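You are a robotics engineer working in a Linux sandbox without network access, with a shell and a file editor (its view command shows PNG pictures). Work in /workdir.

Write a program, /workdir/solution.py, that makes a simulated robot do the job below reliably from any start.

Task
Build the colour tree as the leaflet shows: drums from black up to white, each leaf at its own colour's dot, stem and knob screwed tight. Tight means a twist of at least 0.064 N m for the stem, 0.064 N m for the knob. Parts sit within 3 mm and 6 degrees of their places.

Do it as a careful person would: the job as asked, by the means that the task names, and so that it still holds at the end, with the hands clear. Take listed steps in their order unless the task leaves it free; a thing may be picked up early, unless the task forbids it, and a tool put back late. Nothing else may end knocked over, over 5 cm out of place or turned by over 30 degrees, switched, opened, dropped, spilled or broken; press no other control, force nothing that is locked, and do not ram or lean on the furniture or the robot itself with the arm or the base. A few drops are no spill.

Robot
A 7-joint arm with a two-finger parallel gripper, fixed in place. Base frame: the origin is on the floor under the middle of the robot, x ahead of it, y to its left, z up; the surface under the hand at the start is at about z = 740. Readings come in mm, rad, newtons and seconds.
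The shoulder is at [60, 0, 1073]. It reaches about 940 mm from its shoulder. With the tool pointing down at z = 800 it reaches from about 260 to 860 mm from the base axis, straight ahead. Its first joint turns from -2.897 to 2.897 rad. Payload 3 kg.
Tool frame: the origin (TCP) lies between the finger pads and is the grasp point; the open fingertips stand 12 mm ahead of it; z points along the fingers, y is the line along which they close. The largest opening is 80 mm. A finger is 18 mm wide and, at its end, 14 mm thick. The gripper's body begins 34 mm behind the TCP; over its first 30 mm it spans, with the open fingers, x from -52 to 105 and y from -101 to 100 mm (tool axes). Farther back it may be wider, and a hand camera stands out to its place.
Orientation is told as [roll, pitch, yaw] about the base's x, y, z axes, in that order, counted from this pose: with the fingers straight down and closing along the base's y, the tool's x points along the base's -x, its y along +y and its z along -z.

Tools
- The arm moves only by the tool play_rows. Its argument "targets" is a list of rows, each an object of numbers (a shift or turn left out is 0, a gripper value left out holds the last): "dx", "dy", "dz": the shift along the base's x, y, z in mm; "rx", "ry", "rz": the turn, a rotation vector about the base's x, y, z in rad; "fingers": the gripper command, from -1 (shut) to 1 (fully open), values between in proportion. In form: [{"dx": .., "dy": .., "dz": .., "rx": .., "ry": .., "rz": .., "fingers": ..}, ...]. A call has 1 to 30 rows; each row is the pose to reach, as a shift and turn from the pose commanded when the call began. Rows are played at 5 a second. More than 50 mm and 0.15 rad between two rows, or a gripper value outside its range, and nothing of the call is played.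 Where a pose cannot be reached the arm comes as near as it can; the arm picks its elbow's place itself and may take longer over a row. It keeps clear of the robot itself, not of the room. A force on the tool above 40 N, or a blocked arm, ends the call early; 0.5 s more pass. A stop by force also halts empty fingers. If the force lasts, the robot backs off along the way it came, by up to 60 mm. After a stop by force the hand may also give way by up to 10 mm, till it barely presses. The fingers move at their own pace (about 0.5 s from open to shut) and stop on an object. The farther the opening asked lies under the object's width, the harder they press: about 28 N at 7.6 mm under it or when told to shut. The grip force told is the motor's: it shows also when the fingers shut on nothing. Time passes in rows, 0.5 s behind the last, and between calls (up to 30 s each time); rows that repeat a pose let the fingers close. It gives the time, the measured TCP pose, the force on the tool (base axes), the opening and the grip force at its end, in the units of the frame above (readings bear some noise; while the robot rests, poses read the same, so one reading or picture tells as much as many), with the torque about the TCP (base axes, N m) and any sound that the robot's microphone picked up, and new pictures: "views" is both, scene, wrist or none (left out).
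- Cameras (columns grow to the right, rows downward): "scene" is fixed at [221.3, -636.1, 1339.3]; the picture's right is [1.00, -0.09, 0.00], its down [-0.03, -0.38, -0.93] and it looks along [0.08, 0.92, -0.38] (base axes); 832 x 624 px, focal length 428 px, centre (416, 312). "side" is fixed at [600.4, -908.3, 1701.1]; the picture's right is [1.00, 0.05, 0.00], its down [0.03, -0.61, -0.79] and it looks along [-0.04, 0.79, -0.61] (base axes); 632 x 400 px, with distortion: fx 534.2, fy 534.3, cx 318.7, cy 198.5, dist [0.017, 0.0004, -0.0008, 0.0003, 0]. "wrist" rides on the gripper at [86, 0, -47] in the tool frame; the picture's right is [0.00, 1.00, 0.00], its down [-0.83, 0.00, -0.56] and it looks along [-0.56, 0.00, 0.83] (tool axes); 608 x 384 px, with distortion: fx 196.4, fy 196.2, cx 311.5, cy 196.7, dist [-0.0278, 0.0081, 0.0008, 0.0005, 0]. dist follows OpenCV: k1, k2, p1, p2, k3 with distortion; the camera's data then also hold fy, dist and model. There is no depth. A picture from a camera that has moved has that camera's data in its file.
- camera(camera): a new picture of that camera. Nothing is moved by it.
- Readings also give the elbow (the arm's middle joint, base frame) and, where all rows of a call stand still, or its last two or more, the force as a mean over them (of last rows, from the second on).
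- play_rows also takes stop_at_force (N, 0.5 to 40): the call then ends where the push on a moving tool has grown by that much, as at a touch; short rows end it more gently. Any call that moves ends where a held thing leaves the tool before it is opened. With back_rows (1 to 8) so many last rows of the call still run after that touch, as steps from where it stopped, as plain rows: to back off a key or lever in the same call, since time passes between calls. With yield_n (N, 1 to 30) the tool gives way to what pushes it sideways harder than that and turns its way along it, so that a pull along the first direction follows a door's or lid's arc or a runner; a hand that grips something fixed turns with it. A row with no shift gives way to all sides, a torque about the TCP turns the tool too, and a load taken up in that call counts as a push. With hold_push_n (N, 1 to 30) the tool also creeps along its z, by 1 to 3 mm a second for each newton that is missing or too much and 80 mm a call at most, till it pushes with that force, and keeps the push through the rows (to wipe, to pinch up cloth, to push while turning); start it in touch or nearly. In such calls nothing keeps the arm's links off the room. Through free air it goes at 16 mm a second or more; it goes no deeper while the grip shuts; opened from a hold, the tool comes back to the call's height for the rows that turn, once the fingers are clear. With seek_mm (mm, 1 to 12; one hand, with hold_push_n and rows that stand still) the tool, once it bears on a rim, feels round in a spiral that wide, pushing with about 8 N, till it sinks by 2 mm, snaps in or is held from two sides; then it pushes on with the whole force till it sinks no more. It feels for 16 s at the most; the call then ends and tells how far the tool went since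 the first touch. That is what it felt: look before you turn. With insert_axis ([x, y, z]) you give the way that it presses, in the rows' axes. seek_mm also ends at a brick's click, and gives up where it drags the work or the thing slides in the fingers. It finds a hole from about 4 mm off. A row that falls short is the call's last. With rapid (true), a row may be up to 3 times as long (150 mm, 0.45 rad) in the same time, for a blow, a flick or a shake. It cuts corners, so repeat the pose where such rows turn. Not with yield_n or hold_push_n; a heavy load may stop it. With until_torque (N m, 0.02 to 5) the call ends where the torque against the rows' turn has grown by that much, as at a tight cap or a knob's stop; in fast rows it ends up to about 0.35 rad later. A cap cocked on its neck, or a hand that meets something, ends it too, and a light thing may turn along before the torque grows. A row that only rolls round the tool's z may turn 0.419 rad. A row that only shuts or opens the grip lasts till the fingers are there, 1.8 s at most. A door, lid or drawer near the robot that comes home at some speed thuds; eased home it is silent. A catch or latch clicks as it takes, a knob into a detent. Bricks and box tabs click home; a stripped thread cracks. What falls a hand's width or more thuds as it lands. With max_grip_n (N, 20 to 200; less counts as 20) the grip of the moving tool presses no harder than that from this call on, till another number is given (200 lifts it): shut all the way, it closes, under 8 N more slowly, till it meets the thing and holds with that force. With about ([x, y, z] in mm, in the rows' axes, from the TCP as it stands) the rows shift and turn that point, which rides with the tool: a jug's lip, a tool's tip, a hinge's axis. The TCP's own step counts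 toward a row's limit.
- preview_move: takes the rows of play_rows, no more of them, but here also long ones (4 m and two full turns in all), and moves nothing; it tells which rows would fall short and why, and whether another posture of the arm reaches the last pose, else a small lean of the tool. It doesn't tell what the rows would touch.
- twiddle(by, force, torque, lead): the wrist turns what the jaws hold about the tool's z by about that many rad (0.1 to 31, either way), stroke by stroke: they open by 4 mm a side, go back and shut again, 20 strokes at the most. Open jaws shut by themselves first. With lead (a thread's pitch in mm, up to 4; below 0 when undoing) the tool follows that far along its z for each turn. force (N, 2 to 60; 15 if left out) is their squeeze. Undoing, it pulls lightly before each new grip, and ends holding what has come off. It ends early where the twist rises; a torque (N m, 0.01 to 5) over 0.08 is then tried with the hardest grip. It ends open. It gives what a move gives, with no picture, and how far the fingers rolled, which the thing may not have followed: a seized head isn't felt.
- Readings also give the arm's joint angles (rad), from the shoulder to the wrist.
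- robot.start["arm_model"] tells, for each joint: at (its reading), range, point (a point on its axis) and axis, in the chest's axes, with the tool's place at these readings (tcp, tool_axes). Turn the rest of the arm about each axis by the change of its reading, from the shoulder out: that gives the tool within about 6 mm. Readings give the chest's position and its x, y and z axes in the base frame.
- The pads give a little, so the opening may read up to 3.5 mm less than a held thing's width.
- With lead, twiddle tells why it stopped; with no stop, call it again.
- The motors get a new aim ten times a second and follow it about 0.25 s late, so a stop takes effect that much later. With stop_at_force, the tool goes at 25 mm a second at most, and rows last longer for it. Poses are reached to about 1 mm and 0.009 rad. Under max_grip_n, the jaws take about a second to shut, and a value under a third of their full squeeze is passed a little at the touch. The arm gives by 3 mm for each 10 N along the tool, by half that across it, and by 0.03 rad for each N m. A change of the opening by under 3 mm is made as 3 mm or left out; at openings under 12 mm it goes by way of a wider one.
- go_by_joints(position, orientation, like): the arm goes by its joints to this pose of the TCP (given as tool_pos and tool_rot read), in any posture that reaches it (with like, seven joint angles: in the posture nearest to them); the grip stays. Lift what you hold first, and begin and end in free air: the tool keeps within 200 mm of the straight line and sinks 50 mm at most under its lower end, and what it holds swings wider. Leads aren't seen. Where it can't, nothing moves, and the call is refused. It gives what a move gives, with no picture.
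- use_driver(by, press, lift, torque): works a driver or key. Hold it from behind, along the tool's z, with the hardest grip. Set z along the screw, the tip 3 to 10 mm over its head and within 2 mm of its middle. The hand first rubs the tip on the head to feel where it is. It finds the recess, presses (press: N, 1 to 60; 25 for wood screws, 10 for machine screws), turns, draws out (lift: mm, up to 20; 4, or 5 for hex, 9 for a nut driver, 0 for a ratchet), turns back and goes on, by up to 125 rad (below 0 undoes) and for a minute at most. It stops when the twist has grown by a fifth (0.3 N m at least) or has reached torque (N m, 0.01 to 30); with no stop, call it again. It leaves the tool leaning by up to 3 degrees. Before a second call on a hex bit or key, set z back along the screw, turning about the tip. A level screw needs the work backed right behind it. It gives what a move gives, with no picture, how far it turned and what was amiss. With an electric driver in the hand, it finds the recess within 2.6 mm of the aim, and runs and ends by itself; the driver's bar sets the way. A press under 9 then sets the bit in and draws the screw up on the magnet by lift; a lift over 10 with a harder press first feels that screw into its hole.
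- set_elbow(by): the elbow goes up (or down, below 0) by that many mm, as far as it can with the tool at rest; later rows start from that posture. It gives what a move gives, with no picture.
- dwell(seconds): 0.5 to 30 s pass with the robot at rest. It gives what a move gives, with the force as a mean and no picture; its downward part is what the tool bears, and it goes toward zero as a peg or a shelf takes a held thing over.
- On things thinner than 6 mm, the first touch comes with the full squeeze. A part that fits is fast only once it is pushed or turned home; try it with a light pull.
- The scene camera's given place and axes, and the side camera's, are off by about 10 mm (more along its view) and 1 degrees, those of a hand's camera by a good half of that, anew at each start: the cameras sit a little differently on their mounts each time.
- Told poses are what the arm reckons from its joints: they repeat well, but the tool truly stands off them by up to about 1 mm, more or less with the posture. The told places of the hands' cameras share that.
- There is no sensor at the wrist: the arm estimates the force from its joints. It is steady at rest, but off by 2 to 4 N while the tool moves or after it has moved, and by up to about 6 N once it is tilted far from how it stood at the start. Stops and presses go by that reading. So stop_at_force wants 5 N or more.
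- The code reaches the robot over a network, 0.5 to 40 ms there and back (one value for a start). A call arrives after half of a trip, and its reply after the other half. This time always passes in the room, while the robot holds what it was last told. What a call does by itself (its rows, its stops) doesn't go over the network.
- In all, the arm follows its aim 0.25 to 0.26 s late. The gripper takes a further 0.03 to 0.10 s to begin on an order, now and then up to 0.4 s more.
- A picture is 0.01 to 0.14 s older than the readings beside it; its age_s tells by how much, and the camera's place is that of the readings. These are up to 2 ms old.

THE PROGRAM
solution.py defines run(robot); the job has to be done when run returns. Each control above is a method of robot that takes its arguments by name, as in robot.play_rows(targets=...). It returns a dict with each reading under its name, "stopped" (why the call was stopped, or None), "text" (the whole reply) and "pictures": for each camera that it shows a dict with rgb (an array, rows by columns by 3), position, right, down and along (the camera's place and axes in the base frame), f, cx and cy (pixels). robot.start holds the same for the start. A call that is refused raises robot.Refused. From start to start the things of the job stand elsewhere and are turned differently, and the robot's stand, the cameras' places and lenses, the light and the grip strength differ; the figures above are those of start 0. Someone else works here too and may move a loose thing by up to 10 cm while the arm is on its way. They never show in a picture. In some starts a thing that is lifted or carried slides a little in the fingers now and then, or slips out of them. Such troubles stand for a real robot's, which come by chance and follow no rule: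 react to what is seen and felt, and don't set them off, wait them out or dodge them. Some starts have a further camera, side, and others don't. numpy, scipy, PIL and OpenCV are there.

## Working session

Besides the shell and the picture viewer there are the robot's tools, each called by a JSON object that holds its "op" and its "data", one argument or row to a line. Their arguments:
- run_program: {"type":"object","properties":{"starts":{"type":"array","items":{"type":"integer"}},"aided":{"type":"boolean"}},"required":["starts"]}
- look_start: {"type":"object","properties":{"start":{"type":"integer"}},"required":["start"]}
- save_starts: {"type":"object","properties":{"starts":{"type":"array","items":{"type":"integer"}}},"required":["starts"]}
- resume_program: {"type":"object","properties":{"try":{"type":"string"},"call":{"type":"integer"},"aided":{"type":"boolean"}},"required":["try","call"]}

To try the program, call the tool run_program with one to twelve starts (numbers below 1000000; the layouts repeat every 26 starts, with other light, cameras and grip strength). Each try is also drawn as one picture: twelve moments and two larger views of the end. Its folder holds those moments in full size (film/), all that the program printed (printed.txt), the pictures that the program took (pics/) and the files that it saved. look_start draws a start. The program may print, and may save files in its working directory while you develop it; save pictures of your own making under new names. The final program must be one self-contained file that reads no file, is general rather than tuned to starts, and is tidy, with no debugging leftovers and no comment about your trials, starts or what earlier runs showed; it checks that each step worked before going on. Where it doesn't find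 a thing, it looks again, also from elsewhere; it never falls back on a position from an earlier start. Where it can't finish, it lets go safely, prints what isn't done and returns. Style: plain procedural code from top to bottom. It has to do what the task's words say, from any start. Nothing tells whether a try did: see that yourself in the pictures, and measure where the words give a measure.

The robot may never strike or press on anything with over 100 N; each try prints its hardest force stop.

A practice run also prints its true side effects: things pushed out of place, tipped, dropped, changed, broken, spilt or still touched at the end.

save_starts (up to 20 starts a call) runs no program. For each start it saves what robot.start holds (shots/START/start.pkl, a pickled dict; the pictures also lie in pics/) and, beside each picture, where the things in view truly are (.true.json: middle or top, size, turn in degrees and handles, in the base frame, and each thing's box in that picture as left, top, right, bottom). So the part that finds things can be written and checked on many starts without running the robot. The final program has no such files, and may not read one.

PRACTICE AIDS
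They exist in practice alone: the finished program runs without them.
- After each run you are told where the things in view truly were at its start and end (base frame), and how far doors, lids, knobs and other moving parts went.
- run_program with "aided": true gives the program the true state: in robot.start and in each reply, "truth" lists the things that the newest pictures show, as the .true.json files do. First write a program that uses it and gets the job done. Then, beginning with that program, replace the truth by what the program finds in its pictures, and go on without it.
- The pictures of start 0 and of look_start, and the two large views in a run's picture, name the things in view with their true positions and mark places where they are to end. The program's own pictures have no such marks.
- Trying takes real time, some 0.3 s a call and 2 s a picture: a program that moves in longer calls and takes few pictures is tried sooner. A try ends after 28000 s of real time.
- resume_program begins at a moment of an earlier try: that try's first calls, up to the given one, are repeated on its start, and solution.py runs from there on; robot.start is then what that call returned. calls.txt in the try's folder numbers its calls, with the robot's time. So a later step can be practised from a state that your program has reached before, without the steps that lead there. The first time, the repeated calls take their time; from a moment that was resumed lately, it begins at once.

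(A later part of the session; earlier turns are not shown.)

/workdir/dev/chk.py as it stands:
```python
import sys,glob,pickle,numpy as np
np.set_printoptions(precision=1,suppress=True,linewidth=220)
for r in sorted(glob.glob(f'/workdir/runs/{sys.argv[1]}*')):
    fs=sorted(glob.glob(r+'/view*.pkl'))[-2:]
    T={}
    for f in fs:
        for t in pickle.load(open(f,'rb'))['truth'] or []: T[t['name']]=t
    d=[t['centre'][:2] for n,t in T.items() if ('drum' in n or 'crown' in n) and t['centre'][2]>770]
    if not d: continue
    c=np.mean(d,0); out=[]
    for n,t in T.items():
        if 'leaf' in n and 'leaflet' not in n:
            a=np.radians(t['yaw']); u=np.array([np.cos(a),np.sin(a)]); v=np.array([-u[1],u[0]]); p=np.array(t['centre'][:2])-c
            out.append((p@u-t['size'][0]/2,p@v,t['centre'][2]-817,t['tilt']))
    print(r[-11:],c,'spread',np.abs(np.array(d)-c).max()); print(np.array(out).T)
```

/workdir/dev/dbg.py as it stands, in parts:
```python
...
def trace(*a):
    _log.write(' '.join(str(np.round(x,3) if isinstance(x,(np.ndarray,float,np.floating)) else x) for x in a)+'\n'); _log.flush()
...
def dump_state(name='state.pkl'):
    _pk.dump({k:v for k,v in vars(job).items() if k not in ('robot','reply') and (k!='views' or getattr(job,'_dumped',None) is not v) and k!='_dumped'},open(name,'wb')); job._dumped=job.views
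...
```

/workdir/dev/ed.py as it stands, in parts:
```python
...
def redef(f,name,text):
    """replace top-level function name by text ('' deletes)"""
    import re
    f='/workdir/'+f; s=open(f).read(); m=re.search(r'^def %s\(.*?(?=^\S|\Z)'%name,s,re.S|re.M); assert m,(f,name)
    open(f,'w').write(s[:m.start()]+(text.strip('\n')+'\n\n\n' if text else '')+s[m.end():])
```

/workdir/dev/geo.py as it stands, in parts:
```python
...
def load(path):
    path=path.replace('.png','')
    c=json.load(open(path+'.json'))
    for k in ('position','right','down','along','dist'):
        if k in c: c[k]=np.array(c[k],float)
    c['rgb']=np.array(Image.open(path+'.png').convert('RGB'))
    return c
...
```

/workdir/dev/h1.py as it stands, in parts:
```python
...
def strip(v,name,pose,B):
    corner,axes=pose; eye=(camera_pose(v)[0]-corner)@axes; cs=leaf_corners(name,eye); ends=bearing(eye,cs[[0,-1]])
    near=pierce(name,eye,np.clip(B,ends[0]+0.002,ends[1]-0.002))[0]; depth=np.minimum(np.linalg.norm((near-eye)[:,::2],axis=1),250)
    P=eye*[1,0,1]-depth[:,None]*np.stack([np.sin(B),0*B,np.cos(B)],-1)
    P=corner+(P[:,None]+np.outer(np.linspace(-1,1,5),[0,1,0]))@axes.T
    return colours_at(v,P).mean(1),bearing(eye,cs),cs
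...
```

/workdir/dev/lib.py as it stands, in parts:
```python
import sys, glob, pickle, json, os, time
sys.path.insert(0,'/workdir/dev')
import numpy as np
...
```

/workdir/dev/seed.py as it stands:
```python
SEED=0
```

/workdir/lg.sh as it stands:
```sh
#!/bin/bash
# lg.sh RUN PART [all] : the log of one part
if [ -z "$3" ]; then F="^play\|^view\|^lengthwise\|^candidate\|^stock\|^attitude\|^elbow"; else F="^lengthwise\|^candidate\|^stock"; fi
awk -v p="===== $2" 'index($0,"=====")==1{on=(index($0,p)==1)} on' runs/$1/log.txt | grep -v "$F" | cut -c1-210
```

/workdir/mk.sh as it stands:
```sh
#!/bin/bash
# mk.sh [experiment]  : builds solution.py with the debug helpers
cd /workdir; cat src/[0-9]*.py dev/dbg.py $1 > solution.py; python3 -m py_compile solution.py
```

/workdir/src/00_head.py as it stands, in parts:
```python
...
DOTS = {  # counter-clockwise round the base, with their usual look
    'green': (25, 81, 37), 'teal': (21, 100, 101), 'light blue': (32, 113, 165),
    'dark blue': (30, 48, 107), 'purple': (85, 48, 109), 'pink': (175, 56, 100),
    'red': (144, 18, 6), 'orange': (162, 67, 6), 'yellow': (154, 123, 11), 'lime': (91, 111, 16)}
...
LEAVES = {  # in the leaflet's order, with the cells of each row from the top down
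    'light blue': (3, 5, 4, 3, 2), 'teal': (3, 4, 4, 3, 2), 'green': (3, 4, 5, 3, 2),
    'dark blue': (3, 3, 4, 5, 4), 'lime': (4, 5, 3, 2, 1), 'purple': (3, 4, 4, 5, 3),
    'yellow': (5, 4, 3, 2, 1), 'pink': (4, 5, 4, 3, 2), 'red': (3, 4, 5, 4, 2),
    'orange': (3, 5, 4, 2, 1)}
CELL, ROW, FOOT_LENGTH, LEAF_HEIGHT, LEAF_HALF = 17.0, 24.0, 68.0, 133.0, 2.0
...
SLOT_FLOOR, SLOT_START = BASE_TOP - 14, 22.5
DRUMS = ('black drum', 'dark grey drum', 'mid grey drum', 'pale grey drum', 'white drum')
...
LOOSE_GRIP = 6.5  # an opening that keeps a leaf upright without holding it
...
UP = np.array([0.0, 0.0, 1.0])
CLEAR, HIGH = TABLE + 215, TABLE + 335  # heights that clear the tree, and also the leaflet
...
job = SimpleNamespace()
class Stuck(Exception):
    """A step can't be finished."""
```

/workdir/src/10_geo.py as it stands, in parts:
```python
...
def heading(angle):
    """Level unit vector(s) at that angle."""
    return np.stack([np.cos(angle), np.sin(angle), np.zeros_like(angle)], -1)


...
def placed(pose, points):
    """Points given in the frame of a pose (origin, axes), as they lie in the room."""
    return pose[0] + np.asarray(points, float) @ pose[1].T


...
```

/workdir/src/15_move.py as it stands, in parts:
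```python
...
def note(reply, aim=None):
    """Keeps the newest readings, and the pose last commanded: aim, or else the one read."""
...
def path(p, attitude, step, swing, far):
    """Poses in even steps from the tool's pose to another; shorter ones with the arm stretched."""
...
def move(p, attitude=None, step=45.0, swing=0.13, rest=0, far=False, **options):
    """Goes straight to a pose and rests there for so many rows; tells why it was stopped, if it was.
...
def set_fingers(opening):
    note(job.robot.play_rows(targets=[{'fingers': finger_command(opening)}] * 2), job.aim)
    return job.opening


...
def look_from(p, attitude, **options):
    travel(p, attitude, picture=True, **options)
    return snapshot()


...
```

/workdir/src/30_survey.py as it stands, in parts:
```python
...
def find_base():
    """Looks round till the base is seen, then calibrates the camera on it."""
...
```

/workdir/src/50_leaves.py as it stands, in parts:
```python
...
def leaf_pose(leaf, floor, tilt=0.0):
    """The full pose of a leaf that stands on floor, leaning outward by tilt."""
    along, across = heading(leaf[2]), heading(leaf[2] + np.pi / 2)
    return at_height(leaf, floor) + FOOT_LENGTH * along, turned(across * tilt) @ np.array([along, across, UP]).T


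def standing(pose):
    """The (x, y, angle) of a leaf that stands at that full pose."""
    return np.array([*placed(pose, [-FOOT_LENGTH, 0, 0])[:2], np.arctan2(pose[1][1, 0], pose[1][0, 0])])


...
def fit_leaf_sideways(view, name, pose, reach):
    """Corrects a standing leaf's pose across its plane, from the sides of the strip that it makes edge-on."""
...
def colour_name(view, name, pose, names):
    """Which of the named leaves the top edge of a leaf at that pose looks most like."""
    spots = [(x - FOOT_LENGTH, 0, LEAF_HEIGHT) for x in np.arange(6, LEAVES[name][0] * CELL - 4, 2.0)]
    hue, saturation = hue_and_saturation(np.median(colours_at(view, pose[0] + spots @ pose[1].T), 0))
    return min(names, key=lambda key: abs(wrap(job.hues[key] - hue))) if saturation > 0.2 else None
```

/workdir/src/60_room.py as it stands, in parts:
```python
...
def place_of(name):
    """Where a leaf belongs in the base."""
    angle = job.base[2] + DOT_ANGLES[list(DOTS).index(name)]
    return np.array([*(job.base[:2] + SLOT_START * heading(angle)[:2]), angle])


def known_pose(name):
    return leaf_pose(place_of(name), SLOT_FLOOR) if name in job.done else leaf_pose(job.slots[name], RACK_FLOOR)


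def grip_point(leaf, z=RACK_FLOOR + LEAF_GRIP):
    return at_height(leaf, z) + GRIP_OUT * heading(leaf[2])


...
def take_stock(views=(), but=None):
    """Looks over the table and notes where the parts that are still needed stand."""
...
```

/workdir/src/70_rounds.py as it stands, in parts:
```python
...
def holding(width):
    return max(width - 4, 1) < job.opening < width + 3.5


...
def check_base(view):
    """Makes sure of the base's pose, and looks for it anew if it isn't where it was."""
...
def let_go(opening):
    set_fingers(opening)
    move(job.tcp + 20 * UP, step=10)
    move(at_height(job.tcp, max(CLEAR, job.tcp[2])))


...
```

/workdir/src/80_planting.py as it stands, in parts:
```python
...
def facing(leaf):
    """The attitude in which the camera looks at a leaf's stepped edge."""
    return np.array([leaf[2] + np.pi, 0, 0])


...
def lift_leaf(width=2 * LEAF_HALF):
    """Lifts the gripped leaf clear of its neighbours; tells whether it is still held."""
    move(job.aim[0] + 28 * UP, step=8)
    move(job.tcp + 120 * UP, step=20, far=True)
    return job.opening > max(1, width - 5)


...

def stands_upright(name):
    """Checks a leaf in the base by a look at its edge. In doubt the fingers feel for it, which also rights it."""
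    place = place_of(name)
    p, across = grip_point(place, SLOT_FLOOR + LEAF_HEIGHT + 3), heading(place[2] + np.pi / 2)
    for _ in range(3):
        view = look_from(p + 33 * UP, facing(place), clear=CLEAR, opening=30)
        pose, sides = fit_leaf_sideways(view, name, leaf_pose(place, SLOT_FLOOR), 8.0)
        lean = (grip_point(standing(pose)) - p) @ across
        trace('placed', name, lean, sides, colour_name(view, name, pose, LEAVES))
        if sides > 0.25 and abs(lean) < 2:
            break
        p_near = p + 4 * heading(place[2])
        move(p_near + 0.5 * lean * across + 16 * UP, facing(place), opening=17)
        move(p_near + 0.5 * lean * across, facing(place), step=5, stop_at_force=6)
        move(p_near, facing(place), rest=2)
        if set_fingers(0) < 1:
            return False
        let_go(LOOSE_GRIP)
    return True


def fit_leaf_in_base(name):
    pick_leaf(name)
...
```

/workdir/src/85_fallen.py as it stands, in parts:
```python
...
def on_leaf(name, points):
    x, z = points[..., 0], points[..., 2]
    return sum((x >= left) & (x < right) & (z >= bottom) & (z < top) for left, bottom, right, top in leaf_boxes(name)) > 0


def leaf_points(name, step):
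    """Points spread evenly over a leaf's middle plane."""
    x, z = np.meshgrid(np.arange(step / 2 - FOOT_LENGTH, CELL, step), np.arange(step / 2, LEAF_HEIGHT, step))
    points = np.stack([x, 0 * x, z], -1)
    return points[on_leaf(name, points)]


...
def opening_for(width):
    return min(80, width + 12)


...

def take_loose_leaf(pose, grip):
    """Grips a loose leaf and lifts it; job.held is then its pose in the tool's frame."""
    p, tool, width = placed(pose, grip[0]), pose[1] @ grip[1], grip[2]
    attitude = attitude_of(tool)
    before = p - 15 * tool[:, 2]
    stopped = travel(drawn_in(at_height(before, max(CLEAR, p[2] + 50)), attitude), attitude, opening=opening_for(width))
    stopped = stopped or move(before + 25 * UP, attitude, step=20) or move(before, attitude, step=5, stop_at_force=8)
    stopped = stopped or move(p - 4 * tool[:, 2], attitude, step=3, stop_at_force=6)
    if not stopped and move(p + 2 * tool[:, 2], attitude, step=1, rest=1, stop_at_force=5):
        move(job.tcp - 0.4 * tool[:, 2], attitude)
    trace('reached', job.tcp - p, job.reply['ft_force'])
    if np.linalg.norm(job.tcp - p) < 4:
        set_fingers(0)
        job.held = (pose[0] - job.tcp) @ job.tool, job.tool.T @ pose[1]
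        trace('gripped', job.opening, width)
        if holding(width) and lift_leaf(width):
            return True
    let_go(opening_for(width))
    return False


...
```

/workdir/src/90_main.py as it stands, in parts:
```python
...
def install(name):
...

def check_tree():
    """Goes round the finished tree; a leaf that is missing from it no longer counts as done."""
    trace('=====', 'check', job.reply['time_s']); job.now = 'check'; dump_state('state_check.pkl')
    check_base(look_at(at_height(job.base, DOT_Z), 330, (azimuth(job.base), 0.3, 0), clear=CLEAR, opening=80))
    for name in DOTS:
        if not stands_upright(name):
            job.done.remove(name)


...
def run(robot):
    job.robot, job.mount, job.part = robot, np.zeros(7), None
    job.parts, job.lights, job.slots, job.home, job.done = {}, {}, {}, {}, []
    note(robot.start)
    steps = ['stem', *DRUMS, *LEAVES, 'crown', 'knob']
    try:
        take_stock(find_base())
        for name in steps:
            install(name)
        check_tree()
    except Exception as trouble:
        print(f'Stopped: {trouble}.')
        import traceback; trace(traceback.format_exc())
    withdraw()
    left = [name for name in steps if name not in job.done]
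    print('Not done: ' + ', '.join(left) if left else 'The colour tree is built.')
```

```bash
cd /workdir && python3 - <<'E'
import glob,pickle
r='runs/042_start98'
L=open(r+'/log.txt').read().split('\n')
now={};cur='';t=''
for l in L:
    if l.startswith('====='): cur=l[6:]
    if l.startswith('play'): t=l.split(' t ')[-1]
    if l.startswith('view '): now[int(l.split()[1])]=(cur,t)
last={}
for f in sorted(glob.glob(r+'/view*.pkl')):
    k=int(f[-7:-4])
    for t in pickle.load(open(f,'rb'))['truth'] or []:
        n=t['name']
        if n.split()[0] in('green','lime','red','yellow','teal') and last.get(n)!=(t['centre'],t['tilt']):
            last[n]=(t['centre'],t['tilt']); print(k,now[k],n,t['centre'],t['tilt'],t['yaw'])
E
```

```text
1 ('', '3.6 q3 0.229') red colour leaf [833.0, 143.0, 813.0] 0 -126.0
1 ('', '3.6 q3 0.229') yellow colour leaf [894.0, 98.0, 813.0] 0 -126.0
1 ('', '3.6 q3 0.229') lime colour leaf [511.0, 359.0, 813.0] 0 -167.0
1 ('', '3.6 q3 0.229') green colour leaf [477.0, 507.0, 813.0] 0 -167.0
1 ('', '3.6 q3 0.229') teal colour leaf [869.0, 127.0, 813.0] 0 -126.0
48 ('teal 448.8', '490.4 q3 -0.241') red colour leaf [797.0, 153.0, 813.0] 0 -160.0
48 ('teal 448.8', '490.4 q3 -0.241') yellow colour leaf [825.0, 82.0, 813.0] 0 -160.0
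48 ('teal 448.8', '490.4 q3 -0.241') teal colour leaf [818.0, 120.0, 813.0] 0 -160.0
50 ('teal 448.8', '513.7 q3 0.284') teal colour leaf [669.0, 262.0, 1006.0] 0 46.0
51 ('teal 448.8', '534.4 q3 0.045') teal colour leaf [665.0, 247.0, 817.0] 0 46.0
53 ('green 534.4', '558.5 q3 0.194') green colour leaf [701.0, 227.0, 1005.0] 0 10.0
54 ('green 534.4', '578.6 q3 0.222') green colour leaf [690.0, 217.0, 817.0] 0 10.0
72 ('lime 699.2', '719.3 q3 0.054') lime colour leaf [700.0, 179.0, 1006.0] 0 -26.0
73 ('lime 699.2', '739.3 q3 0.087') lime colour leaf [684.0, 177.0, 817.0] 0 -26.0
79 ('yellow 779.0', '806.1 q3 0.105') yellow colour leaf [670.0, 142.0, 1006.0] 0 -62.0
80 ('yellow 779.0', '826.3 q3 0.077') yellow colour leaf [655.0, 147.0, 817.0] 1 -62.0
81 ('yellow 779.0', '835.6 q3 0.086') yellow colour leaf [659.0, 150.0, 817.0] 3 -62.0
82 ('yellow 779.0', '845.0 q3 0.099') yellow colour leaf [656.0, 148.0, 817.0] 0 -62.0
88 ('red 881.6', '925.0 q3 0.056') red colour leaf [818.0, 137.0, 813.0] 0 -124.0
89 ('red 881.6', '939.2 q3 0.101') red colour leaf [765.0, 173.0, 770.0] 93 -103.0
104 ('red 881.6', '1105.3 q3 -0.169') red colour leaf [536.0, -3.0, 742.0] 90 -45.0
104 ('red 881.6', '1105.3 q3 -0.169') yellow colour leaf [654.0, 147.0, 817.0] 3 -62.0
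104 ('red 881.6', '1105.3 q3 -0.169') lime colour leaf [699.0, 161.0, 766.0] 90 -164.0
104 ('red 881.6', '1105.3 q3 -0.169') green colour leaf [704.0, 360.0, 742.0] 90 -128.0
104 ('red 881.6', '1105.3 q3 -0.169') teal colour leaf [663.0, 249.0, 817.0] 3 46.0
105 ('red 881.6', '1138.7 q3 -0.01') red colour leaf [579.0, 145.0, 1005.0] 0 -134.0
106 ('red 881.6', '1158.9 q3 -0.014') red colour leaf [581.0, 160.0, 817.0] 0 -134.0
109 ('orange 1158.9', '1195.1 q3 -0.072') yellow colour leaf [659.0, 150.0, 817.0] 3 -62.0
136 ('check 1573.0', '1576.8 q3 0.007') red colour leaf [581.0, 159.0, 817.0] 0 -135.0
136 ('check 1573.0', '1576.8 q3 0.007') yellow colour leaf [659.0, 149.0, 817.0] 3 -62.0
136 ('check 1573.0', '1576.8 q3 0.007') lime colour leaf [698.0, 160.0, 766.0] 90 -164.0
136 ('check 1573.0', '1576.8 q3 0.007') teal colour leaf [664.0, 248.0, 817.0] 3 46.0
140 ('check 1573.0', '1612.3 q3 0.169') teal colour leaf [666.0, 246.0, 817.0] 0 46.0
148 ('check 1573.0', '1657.3 q3 0.197') yellow colour leaf [658.0, 148.0, 817.0] 1 -62.0
149 ('check 1573.0', '1665.9 q3 0.204') yellow colour leaf [656.0, 148.0, 817.0] 0 -62.0
```

```bash
cd /workdir && python3 - <<'E'
import glob,re,collections,os
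seen={}
for r in sorted(glob.glob('runs/*_start*')):
    if not os.path.exists(r+'/log.txt'): continue
    L=open(r+'/log.txt').read().split('\n')
    if not any(l.startswith('===== stem') for l in L): continue
    now='';ev=[];n=0
    for l in L:
        if l.startswith('====='): now=l[6:].rsplit(' ',1)[0]; n+=1
        if 'left the tool' in l and l.startswith('play'):
            ev.append(now+'@'+re.findall(r'\[([^\]]*)\]',l)[0].split()[-1])
    out=open(r+'/printed.txt').read().strip().split('\n')
    s=int(r.split('start')[1])
    if ev: print(r[5:],n,ev,'|',' '.join(out[-2:])[:70])
    seen[s]=max(seen.get(s,0),n)
print(len(seen),sum(seen.values()))
E
```

```text
021_start12 9 ['green@902.3'] | FAILED green 537.0
021_start7 12 ['purple@960.7'] | the purple leaf could not be picked up FAILED purple 938.8
022_start1 10 ['dark grey drum@783.'] | FAILED dark blue 670.6
023_start13 18 ['pink@902.'] | done
023_start17 17 ['crown@955.5'] |     total += [likeness(name, hue, saturation) * seen for name in names
023_start6 18 ['dark grey drum@926.4'] | done
024_start0 18 ['green@902.2'] | The colour tree is built.
024_start1 18 ['teal@902.3', 'red@901.8'] | The colour tree is built.
024_start17 2 ['black drum@965.4'] | Stopped: the black drum could not be picked up. Not done: black drum, 
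024_start19 10 ['dark blue@916.1'] | Stopped: the dark blue leaf could not be picked up. Not done: dark blu
024_start30 10 ['dark blue@1036.4'] | Stopped: the dark blue leaf could not be picked up. Not done: dark blu
025_start19 12 ['purple@958.5'] | Stopped: the purple leaf could not be picked up. Not done: purple, yel
025_start21 15 ['red@978.5'] | Stopped: the red leaf could not be picked up. Not done: red, orange, c
025_start29 18 ['crown@954.1'] | The colour tree is built.
025_start60 8 ['black drum@925.5', 'black drum@964.5'] | Stopped: the teal leaf could not be picked up. Not done: teal, green, 
025_start62 18 ['crown@783.4'] | The colour tree is built.
025_start63 18 ['white drum@953.8', 'purple@891.8'] | The colour tree is built.
025_start68 18 ['pale grey drum@947.6'] | The colour tree is built.
031_start4 16 ['light blue@1074.8', 'green@1075.', 'purple@916.4'] | red FAILED the red leaf was not found orange FAILED the orange leaf wa
034_start7 10 ['white drum@936.9'] | green ok dark blue FAILED the dark blue leaf was not found
036_start0 9 ['teal@892.4'] | teal ok green FAILED the green leaf could not be picked up
036_start13 16 ['light blue@779.1'] | red ok orange ok
036_start17 8 ['white drum@780.2', 'teal@1075.4'] | light blue ok teal FAILED the teal leaf was not found
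036_start6 4 ['mid grey drum@914.5', 'mid grey drum@954.8'] |     raise Stuck(f'the {name} could not be picked up') <run_path>.Stuck
036_start8 11 ['mid grey drum@780.2', 'light blue@902.4', 'light blue@1075.3'] | dark blue ok lime FAILED the lime leaf could not be picked up
037_start19 7 ['mid grey@925.9'] | white drum way 3 ([565.0, 541.0, 787.0], 90, [768.0, 806.0]) from [558
039_start78 18 ['black drum@779.8', 'white drum@925.7', 'yellow@891.5'] | The colour tree is built.
039_start84 11 ['lime@1075.3'] | Stopped: the lime leaf lies where the hand cannot get at it. Not done:
039_start88 18 ['knob@781.2'] | The colour tree is built.
042_start96 18 ['mid grey drum@965.', 'knob@954.4'] | Stopped: the knob was not found. Not done: knob
042_start98 19 ['dark blue@892.9', 'red@950.8', 'crown@926.1'] | Not done: green, lime
042_start99 19 ['pale grey drum@953.1', 'crown@954.8'] | The colour tree is built.
59 1033
```

```bash
cd /workdir && grep -H "^slid" runs/0{23,24,25,39,41,42}_*/log.txt | awk '{v=$NF; if (v>2.5||v<-2.5) print}' | sed 's/runs.//; s/.log.txt//' | awk '{printf "%s; ", $0} END {print ""}'; grep -H "^in hand stem" runs/0{23,24,25,39,41,42}_*/log.txt | sed 's/runs.//; s/.log.txt//' | tr -d '[]' | awk '{if ($4>2.5||$4<-2.5) print}'
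```

```text
023_start1:slid light blue 5.207; 023_start1:slid green 7.482; 023_start13:slid pink 6.511; 023_start15:slid light blue 7.355; 023_start15:slid dark blue 6.901; 023_start17:slid pink 2.723; 023_start6:slid light blue 4.893; 023_start6:slid yellow 4.141; 023_start6:slid yellow 6.208; 024_start0:slid green 9.351; 024_start0:slid dark blue 3.972; 024_start0:slid purple 3.776; 024_start0:slid pink 5.562; 024_start14:slid yellow -3.751; 024_start25:slid green -2.879; 024_start25:slid green 3.436; 024_start25:slid dark blue 5.622; 024_start29:slid green -3.234; 024_start29:slid green 3.389; 024_start29:slid dark blue 6.743; 024_start29:slid crown 6.399; 024_start29:slid knob 4.201; 024_start30:slid light blue 6.977; 024_start7:slid mid grey drum 15.4; 024_start7:slid light blue 3.277; 024_start7:slid purple 4.227; 025_start17:slid green 17.362; 025_start30:slid dark blue 15.147; 025_start62:slid light blue 25.907; 039_start84:slid lime 22.434; 039_start88:slid dark grey drum 16.7; 039_start88:slid lime 13.408; 041_start84:slid light blue 20.456; 041_start84:slid crown 4.4; 041_start94:slid orange 13.318; 042_start101:slid red 24.836; 042_start96:slid teal 15.98; 042_start96:slid teal 5.828; 042_start99:slid purple 25.386; 042_start99:slid crown 3.101; 042_start99:slid knob 7.204; 
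023_start13:in hand stem   4.967   0.389 135.787   0.512   0.    135.805 0.413
023_start14:in hand stem   2.869  -0.74  136.      0.969   0.    136.    0.469
023_start15:in hand stem   3.186  -0.036 136.7    -0.175  -0.    136.7   0.373
023_start16:in hand stem   4.744   1.951 136.303   0.039   0.001 136.301 0.382
023_start17:in hand stem   3.6     1.242 135.7     0.196   0.    135.7   0.351
023_start18:in hand stem   3.817  -0.573 136.189  -0.213   0.    136.201 0.421
023_start20:in hand stem   5.112  -0.066 135.4     0.708   0.    135.4   0.395
023_start23:in hand stem   2.828  -0.257 135.695  -0.248  -0.    135.702 0.319
023_start6:in hand stem   2.93    0.237 136.001   0.162   0.001 136.002 0.402
023_start6:in hand stem   6.687   0.228 135.592   2.929   0.235 135.592 0.447
024_start0:in hand stem   3.071   0.524 136.099   0.069  -0.    136.1   0.375
024_start17:in hand stem   2.78    0.223 135.699  -0.537   0.    135.699 0.349
024_start19:in hand stem   3.37   -0.265 135.9     0.293  -0.    135.901 0.386
024_start2:in hand stem   3.282  -0.32  135.707  -0.157   0.    135.7   0.355
024_start21:in hand stem   3.753   0.019 136.693   0.113  -0.001 136.7   0.325
024_start24:in hand stem   4.068  -0.469 135.806   0.1  -0.  135.8 0.39
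024_start25:in hand stem   3.733  -0.13  136.405   0.604  -0.    136.399 0.371
024_start29:in hand stem   2.687  -0.29  135.998  -0.624   0.    136.001 0.361
024_start30:in hand stem   3.367  -0.192 135.908   0.644   0.    135.902 0.401
024_start7:in hand stem   2.688   0.269 136.002  -0.613  -0.    136.002 0.397
025_start17:in hand stem   2.773   0.228 135.899  -0.826  -0.    135.899 0.334
025_start21:in hand stem   3.633   0.505 135.807   0.448  -0.001 135.801 0.336
025_start29:in hand stem   2.886  -0.243 136.101  -0.783   0.    136.101 0.39
025_start30:in hand stem   3.341   0.01  135.912   0.373  -0.    135.9   0.361
025_start57:in hand stem   3.735  -0.274 136.208  -0.118   0.    136.2   0.365
025_start60:in hand stem   4.259  -0.227 135.607   0.955   0.    135.6   0.433
025_start62:in hand stem   3.983  -0.362 136.213   0.231   0.    136.202 0.403
025_start63:in hand stem   2.584  -0.02  136.301   0.034  -0.    136.301 0.394
025_start66:in hand stem   3.304  -0.81  136.104   0.018  -0.    136.102 0.39
025_start68:in hand stem   4.906   0.332 135.899   1.029   0.    135.9   0.415
039_start79:in hand stem   2.939  -0.306 129.016  -0.599   0.    128.999 0.393
039_start80:in hand stem   4.38   -0.284 129.209   0.446   0.    129.201 0.41
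039_start82:in hand stem   3.796  -0.035 129.1    -0.109   0.    129.1   0.417
039_start83:in hand stem   4.825  -0.5   128.703   0.515   0.    128.702 0.394
039_start84:in hand stem   3.673  -0.389 129.192   0.476  -0.    129.199 0.426
039_start85:in hand stem   4.903  -0.504 129.399   0.862  -0.    129.407 0.316
039_start86:in hand stem   4.647   0.026 128.701   0.818   0.    128.701 0.332
039_start87:in hand stem   4.009   0.746 128.384   0.118   0.    128.4   0.362
039_start88:in hand stem   3.593  -1.016 128.706   0.529   0.    128.7   0.375
039_start89:in hand stem   3.992   0.021 128.713   0.248  -0.    128.701 0.344
041_start84:in hand stem   2.97    0.026 128.707  -0.136   0.    128.7   0.402
041_start85:in hand stem   2.994   0.014 128.694  -0.779   0.    128.702 0.349
041_start91:in hand stem   3.876   0.679 129.107   0.544  -0.001 129.104 0.468
041_start93:in hand stem   2.687   0.473 129.088  -0.746   0.    129.102 0.355
041_start94:in hand stem   4.348  -0.562 129.003   0.562   0.    129.002 0.398
041_start95:in hand stem   3.129  -0.223 128.493  -0.471   0.    128.499 0.377
042_start100:in hand stem   3.622  -0.182 128.804   0.541   0.    128.801 0.332
042_start101:in hand stem   3.437   0.035 129.195   0.017   0.    129.202 0.33
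042_start93:in hand stem   3.001   0.247 129.002   0.111  -0.    129.001 0.401
042_start96:in hand stem   2.93    0.003 128.707   0.172  -0.    128.702 0.421
042_start97:in hand stem   3.505  -0.788 129.092  -0.081   0.001 129.101 0.377
042_start98:in hand stem   3.867   0.175 128.801   0.247  -0.    128.8   0.426
042_start99:in hand stem   4.784  -0.668 128.819   1.176   0.    128.806 0.409
042_start99:in hand stem   8.773  -0.765 128.262   4.767  -0.    128.412 0.393
```

```bash
cd /workdir && for s in 92 93 97 99 100 101; do echo $s; ./lg.sh 042_start$s check | grep placed | cut -c8-60 | tr '\n' ';'; echo; done; python3 dev/chk.py 042_start93
```

```text
92
green -0.079 0.379 green;teal -0.229 0.564 teal;light blue 0.097 0.654 light blue;dark blue 0.088 0.517 dark blue;purple 0.247 0.553 purple;pink -0.044 0.627 pink;red 0.229 0.557 red;orange -0.203 0.648 orange;yellow -0.062 0.66 yellow;lime -0.062 0.589 lime;
93
green -1.588 0.326 green;teal -2.162 0.47 teal;teal -1.826 0.475 teal;light blue -2.012 0.59 light blue;light blue 4.526 0.532 light blue;light blue -6.335 0.552 light blue;dark blue -1.712 0.415 dark blue;purple -1.271 0.464 purple;pink -0.971 0.578 pink;red -0.371 0.437 red;orange 0.238 0.557 orange;yellow -0.088 0.604 yellow;lime -0.662 0.522 lime;
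97
green 0.715 0.322 green;teal 0.159 0.476 teal;light blue 0.132 0.599 light blue;dark blue 0.15 0.421 dark blue;purple -0.45 0.453 purple;pink 0.124 0.564 pink;red 0.115 0.448 red;orange 0.274 0.543 orange;yellow 1.156 0.578 yellow;lime 1.006 0.496 lime;
99
green 0.079 0.353 green;teal 0.538 0.521 teal;light blue 0.247 0.597 light blue;dark blue -0.212 0.426 dark blue;purple 0.088 0.447 purple;pink -0.618 0.553 pink;red -0.203 0.455 red;orange -0.353 0.557 orange;yellow -0.053 0.62 yellow;lime 0.088 0.548 lime;
100
green -1.244 0.318 green;teal -1.403 0.482 teal;light blue -0.679 0.572 light blue;dark blue -0.229 0.434 dark blue;purple -0.079 0.451 purple;pink -0.062 0.551 pink;red -0.062 0.419 red;orange -0.062 0.513 orange;yellow -0.812 0.584 yellow;lime -1.403 0.499 lime;
101
green 0.671 0.298 green;teal -0.062 0.472 teal;light blue 0.229 0.575 light blue;dark blue -0.203 0.45 dark blue;purple 0.229 0.461 purple;pink -0.194 0.51 pink;red 0.247 0.409 red;orange -0.212 0.497 orange;yellow 0.097 0.588 yellow;lime 0.238 0.489 lime;
042_start93 [553.2 279.2] spread 0.8333333333333712
[[21.5 21.9 23.1 22.4 23.  22.5 22.5 22.4 22.1 21.3]
 [-0.2  0.4  0.1  0.2  0.1  0.3  0.8 -0.3 -0.7 -0.2]
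 [ 0.   0.   0.   0.   0.   0.   0.   0.   0.   0. ]
 [ 0.   0.   0.   0.   0.   0.   1.   0.   0.   0. ]]
```

```bash
cd /workdir && python3 - <<'E'
import sys
sys.path.insert(0,'/workdir/dev'); from ed import *
redef('src/80_planting.py','stands_upright','''def stands_upright(name):
    """Checks a leaf in the base by a look at its edge. In doubt the fingers feel for it, which also rights it."""
    for _ in range(3):
        place, top = place_of(name), SLOT_FLOOR + LEAF_HEIGHT
        view = look_from(grip_point(place, top + 36), facing(place), clear=CLEAR, opening=30)
        check_base(view)
        place = place_of(name)
        pose, sides = fit_leaf_sideways(view, name, leaf_pose(place, SLOT_FLOOR), 8.0)
        lean = grip_point(standing(pose)) - grip_point(place)
        trace('placed', name, lean @ heading(place[2] + np.pi / 2), sides, colour_name(view, name, pose, LEAVES))
        if sides > 0.25 and np.linalg.norm(lean) < 2.5:
            break
        p = grip_point(place, top + 3) + 4 * heading(place[2])
        move(p + 0.5 * lean + 16 * UP, facing(place), opening=17)
        move(p + 0.5 * lean, facing(place), step=5, stop_at_force=6)
        move(p, facing(place), rest=2)
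        if set_fingers(0) < 1:
            let_go(17)
            return False
        let_go(LOOSE_GRIP)
    return True
''')
sub('src/85_fallen.py','''def take_loose_leaf(pose, grip):
''','''def way_out(name, pose):
    """The level shift that draws a loose leaf out from under the steps of the standing ones."""
    points, rises = placed(pose, leaf_points(name, 4.25)), np.arange(6, LEAF_HEIGHT, 12)[:, None, None] * UP

    def ways_of_those_above(shift):
        ways = []
        for other in job.slots.keys() - {name}:
            corner, axes = known_pose(other)
            local = (points + shift - corner) @ axes
            if on_leaf(other, local[np.abs(local[:, 1]) < 5] + rises).any():
                ways.append(axes[:, 0])
        return ways

    way = sum(ways_of_those_above(0), np.zeros(3))
    shifts = np.arange(0, 100, 10)[:, None] * way / max(np.linalg.norm(way), 1e-6)
    return next((shift for shift in shifts if not ways_of_those_above(0.9 * shift)), shifts[-1])


def take_loose_leaf(name, pose, grip):
''')
sub('src/85_fallen.py','''        if holding(width) and lift_leaf(width):
            return True
    let_go(opening_for(width))''','''        trace('way out', way_out(name, pose))
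        if holding(width):
            move(job.tcp + way_out(name, pose) + 2 * UP, step=5, stop_at_force=10)
        if holding(width) and lift_leaf(width):
            return True
    let_go(opening_for(width))''')
sub('src/85_fallen.py','take_loose_leaf(pose, grip):\n            pose','take_loose_leaf(name, pose, grip):\n            pose')
redef('src/90_main.py','check_tree','''def missing_leaves():
    """Goes round the tree; a leaf that is missing from it no longer counts as done."""
    trace('=====', 'check', job.reply['time_s']); job.now = 'check'; dump_state('state_check.pkl')
    missing = [name for name in DOTS if not stands_upright(name)]
    job.done = [name for name in job.done if name not in missing]
    return missing


def plant_leaves():
    """Fits the leaves, and those again that have come out in the meantime."""
    for _ in range(3):
        for name in LEAVES:
            if name not in job.done:
                install(name)
        if not missing_leaves():
            return
    raise Stuck('the leaves do not stay in')
''')
sub('src/90_main.py','''    steps = ['stem', *DRUMS, *LEAVES, 'crown', 'knob']
    try:
        take_stock(find_base())
        for name in steps:
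            install(name)
        check_tree()
''','''    try:
        take_stock(find_base())
        for name in ('stem', *DRUMS):
            install(name)
        plant_leaves()
        install('crown')
        install('knob')
        missing_leaves()
''')
sub('src/90_main.py',"for name in steps if name not in job.done]","for name in ('stem', *DRUMS, *LEAVES, 'crown', 'knob') if name not in job.done]")
E
grep -rn "take_loose_leaf" dev/*.py | head; cat dev/x34.py dev/x31.py dev/seed.py; cat rs.py
```

```text
def run(robot):
    global _rng
    job.robot, job.mount = robot, np.zeros(7)
    job.parts, job.lights, job.slots, job.home, job.done = {}, {}, {}, {}, []
    note(robot.start)
    _rng=np.random.default_rng(int(abs(job.tcp[0])*10))
    take_stock(find_base())
    for name in ['stem',*DRUMS]: install(name)
    # drop every second leaf; stop at the first failure, since a leaf left lying is not modelled
    for k,name in enumerate(LEAVES):
        if k%2==int(abs(robot.start['tool_pos'][1]))%2: _dropped.add(name)
        try: install(name); print(name,'ok')
        except Stuck as e: print(name,'FAILED',e); break
# drop every leaf once
_lift=lift_leaf; _dropped=set(); _rng=np.random.default_rng(SEED)
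def lift_leaf(width=4.0):
    if job.now in _dropped: return _lift(width)
    _dropped.add(job.now)
    move(job.aim[0]+28*UP,step=8)
    h=_rng.uniform(10,130); off=_rng.normal(size=3)*[3,3,0]; a=job.attitude+_rng.normal(size=3)*[0.03,0.04,0.03]
    move(drawn_in(job.tcp+h*UP+off,a),a,step=20)
    trace('DROP',job.now,job.tcp)
    set_fingers(20); move(drawn_in(at_height(job.tcp,1030),a)); set_fingers(0)
    return False
SEED=0
#!/usr/bin/env python3
# rs.py NNN : summary of the recoveries in a batch
import sys,glob,re
for r in sorted(glob.glob('/workdir/runs/%s_*'%sys.argv[1])):
    print(r[14:], [l.strip() for l in open(r+'/printed.txt') if not l.strip().endswith(' ok')][-6:]); out=[]; name="-"; last=None
    def flush():
        if out: print('  ',name+':',' '.join(out))
    for l in open(r+'/log.txt'):
        w=l.split()
        if l.startswith('====='): flush(); out=[]; name=' '.join(w[1:-1]); last=None
        elif l.startswith('true '):
            m=re.search(r'\[([^\]]*)\] \[[^\]]*\] tilt (\S+)',l); last=([float(x) for x in m[1].split(',')],float(m[2]))
        elif l.startswith('DROP'): out.append('DROP')
        elif l.startswith('loose'):
            m=re.search(r'\[([^\]]*)\] tilt (\S+) yaw \S+ (\S+)',l); c=[float(x) for x in m[1].split()]
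            e=sum((a-b)**2 for a,b in zip(c,last[0]))**.5 if last else -1
            out.append('|z%.0f t%.0f e%.0f/%.0f q%.1f'%(last[0][2],last[1],e,float(m[2])-last[1],float(m[3])) if last else '|?')
        elif l.startswith('grip '): out.append('none' if 'None' in l else 'g%.0f'%float(w[1]))
        elif l.startswith('reached'):
            d=[float(x) for x in re.search(r'\[([^\]]*)\]',l)[1].split()]
            if sum(x*x for x in d)>16: out.append('BLOCKED%.0f'%sum(x*x for x in d)**.5)
        elif l.startswith('gripped'): out.append('%.0f/%.0f'%(float(w[1]),float(w[2])))
        elif l.startswith('lay'): out.append('lay%.0f'%float(w[1]))
        elif l.startswith("flat"):
            m=re.search(r"\[([^\]]*)\] \[[^\]]*\] (\S+)",l); c=[float(x) for x in m[1].split()]; out.append("F%.1f/%.2f"%(sum((a-b)**2 for a,b in zip(c,last[0]))**.5 if last else -1,float(m[2])))
        elif l.startswith("side"): out.append("SIDE")
        elif l.startswith('short') and out[-1:]!=['short']: out.append('short')
        elif 'left the tool' in l: out.append('LOST')
        elif 'passed its limit' in l: out.append('40N')
        elif l.startswith('seat') and out: out.append('seat%.0f'%float(re.search(r' (-?[\d.]+) \[',l)[1]))
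    flush()
```

```bash
cd /workdir && python3 - <<'E'
import sys
sys.path.insert(0,'/workdir/dev'); from ed import *
sub('src/85_fallen.py','''            if on_leaf(other, local[np.abs(local[:, 1]) < 5] + rises).any():''','''            if on_leaf(other, local[(np.abs(local[:, 1]) < 4) & ~on_leaf(other, local)] + rises).any():''')
E
cat > dev/x34.py <<'E'
def run(robot):
    global _rng
    job.robot, job.mount, job.part = robot, np.zeros(7), None
    job.parts, job.lights, job.slots, job.home, job.done = {}, {}, {}, {}, []
    note(robot.start)
    _rng=np.random.default_rng(int(abs(job.tcp[0])*10)+SEED)
    take_stock(find_base())
    for name in ['stem',*DRUMS]: install(name)
    for k,name in enumerate(LEAVES):
        if k%2==int(abs(robot.start['tool_pos'][1]))%2: _dropped.add(name)
    try: plant_leaves(); print('all ok')
    except Stuck as e: print(job.part,'FAILED',e)
E
./mk.sh "dev/seed.py dev/x31.py dev/x34.py"
```

```text
(no output)
```

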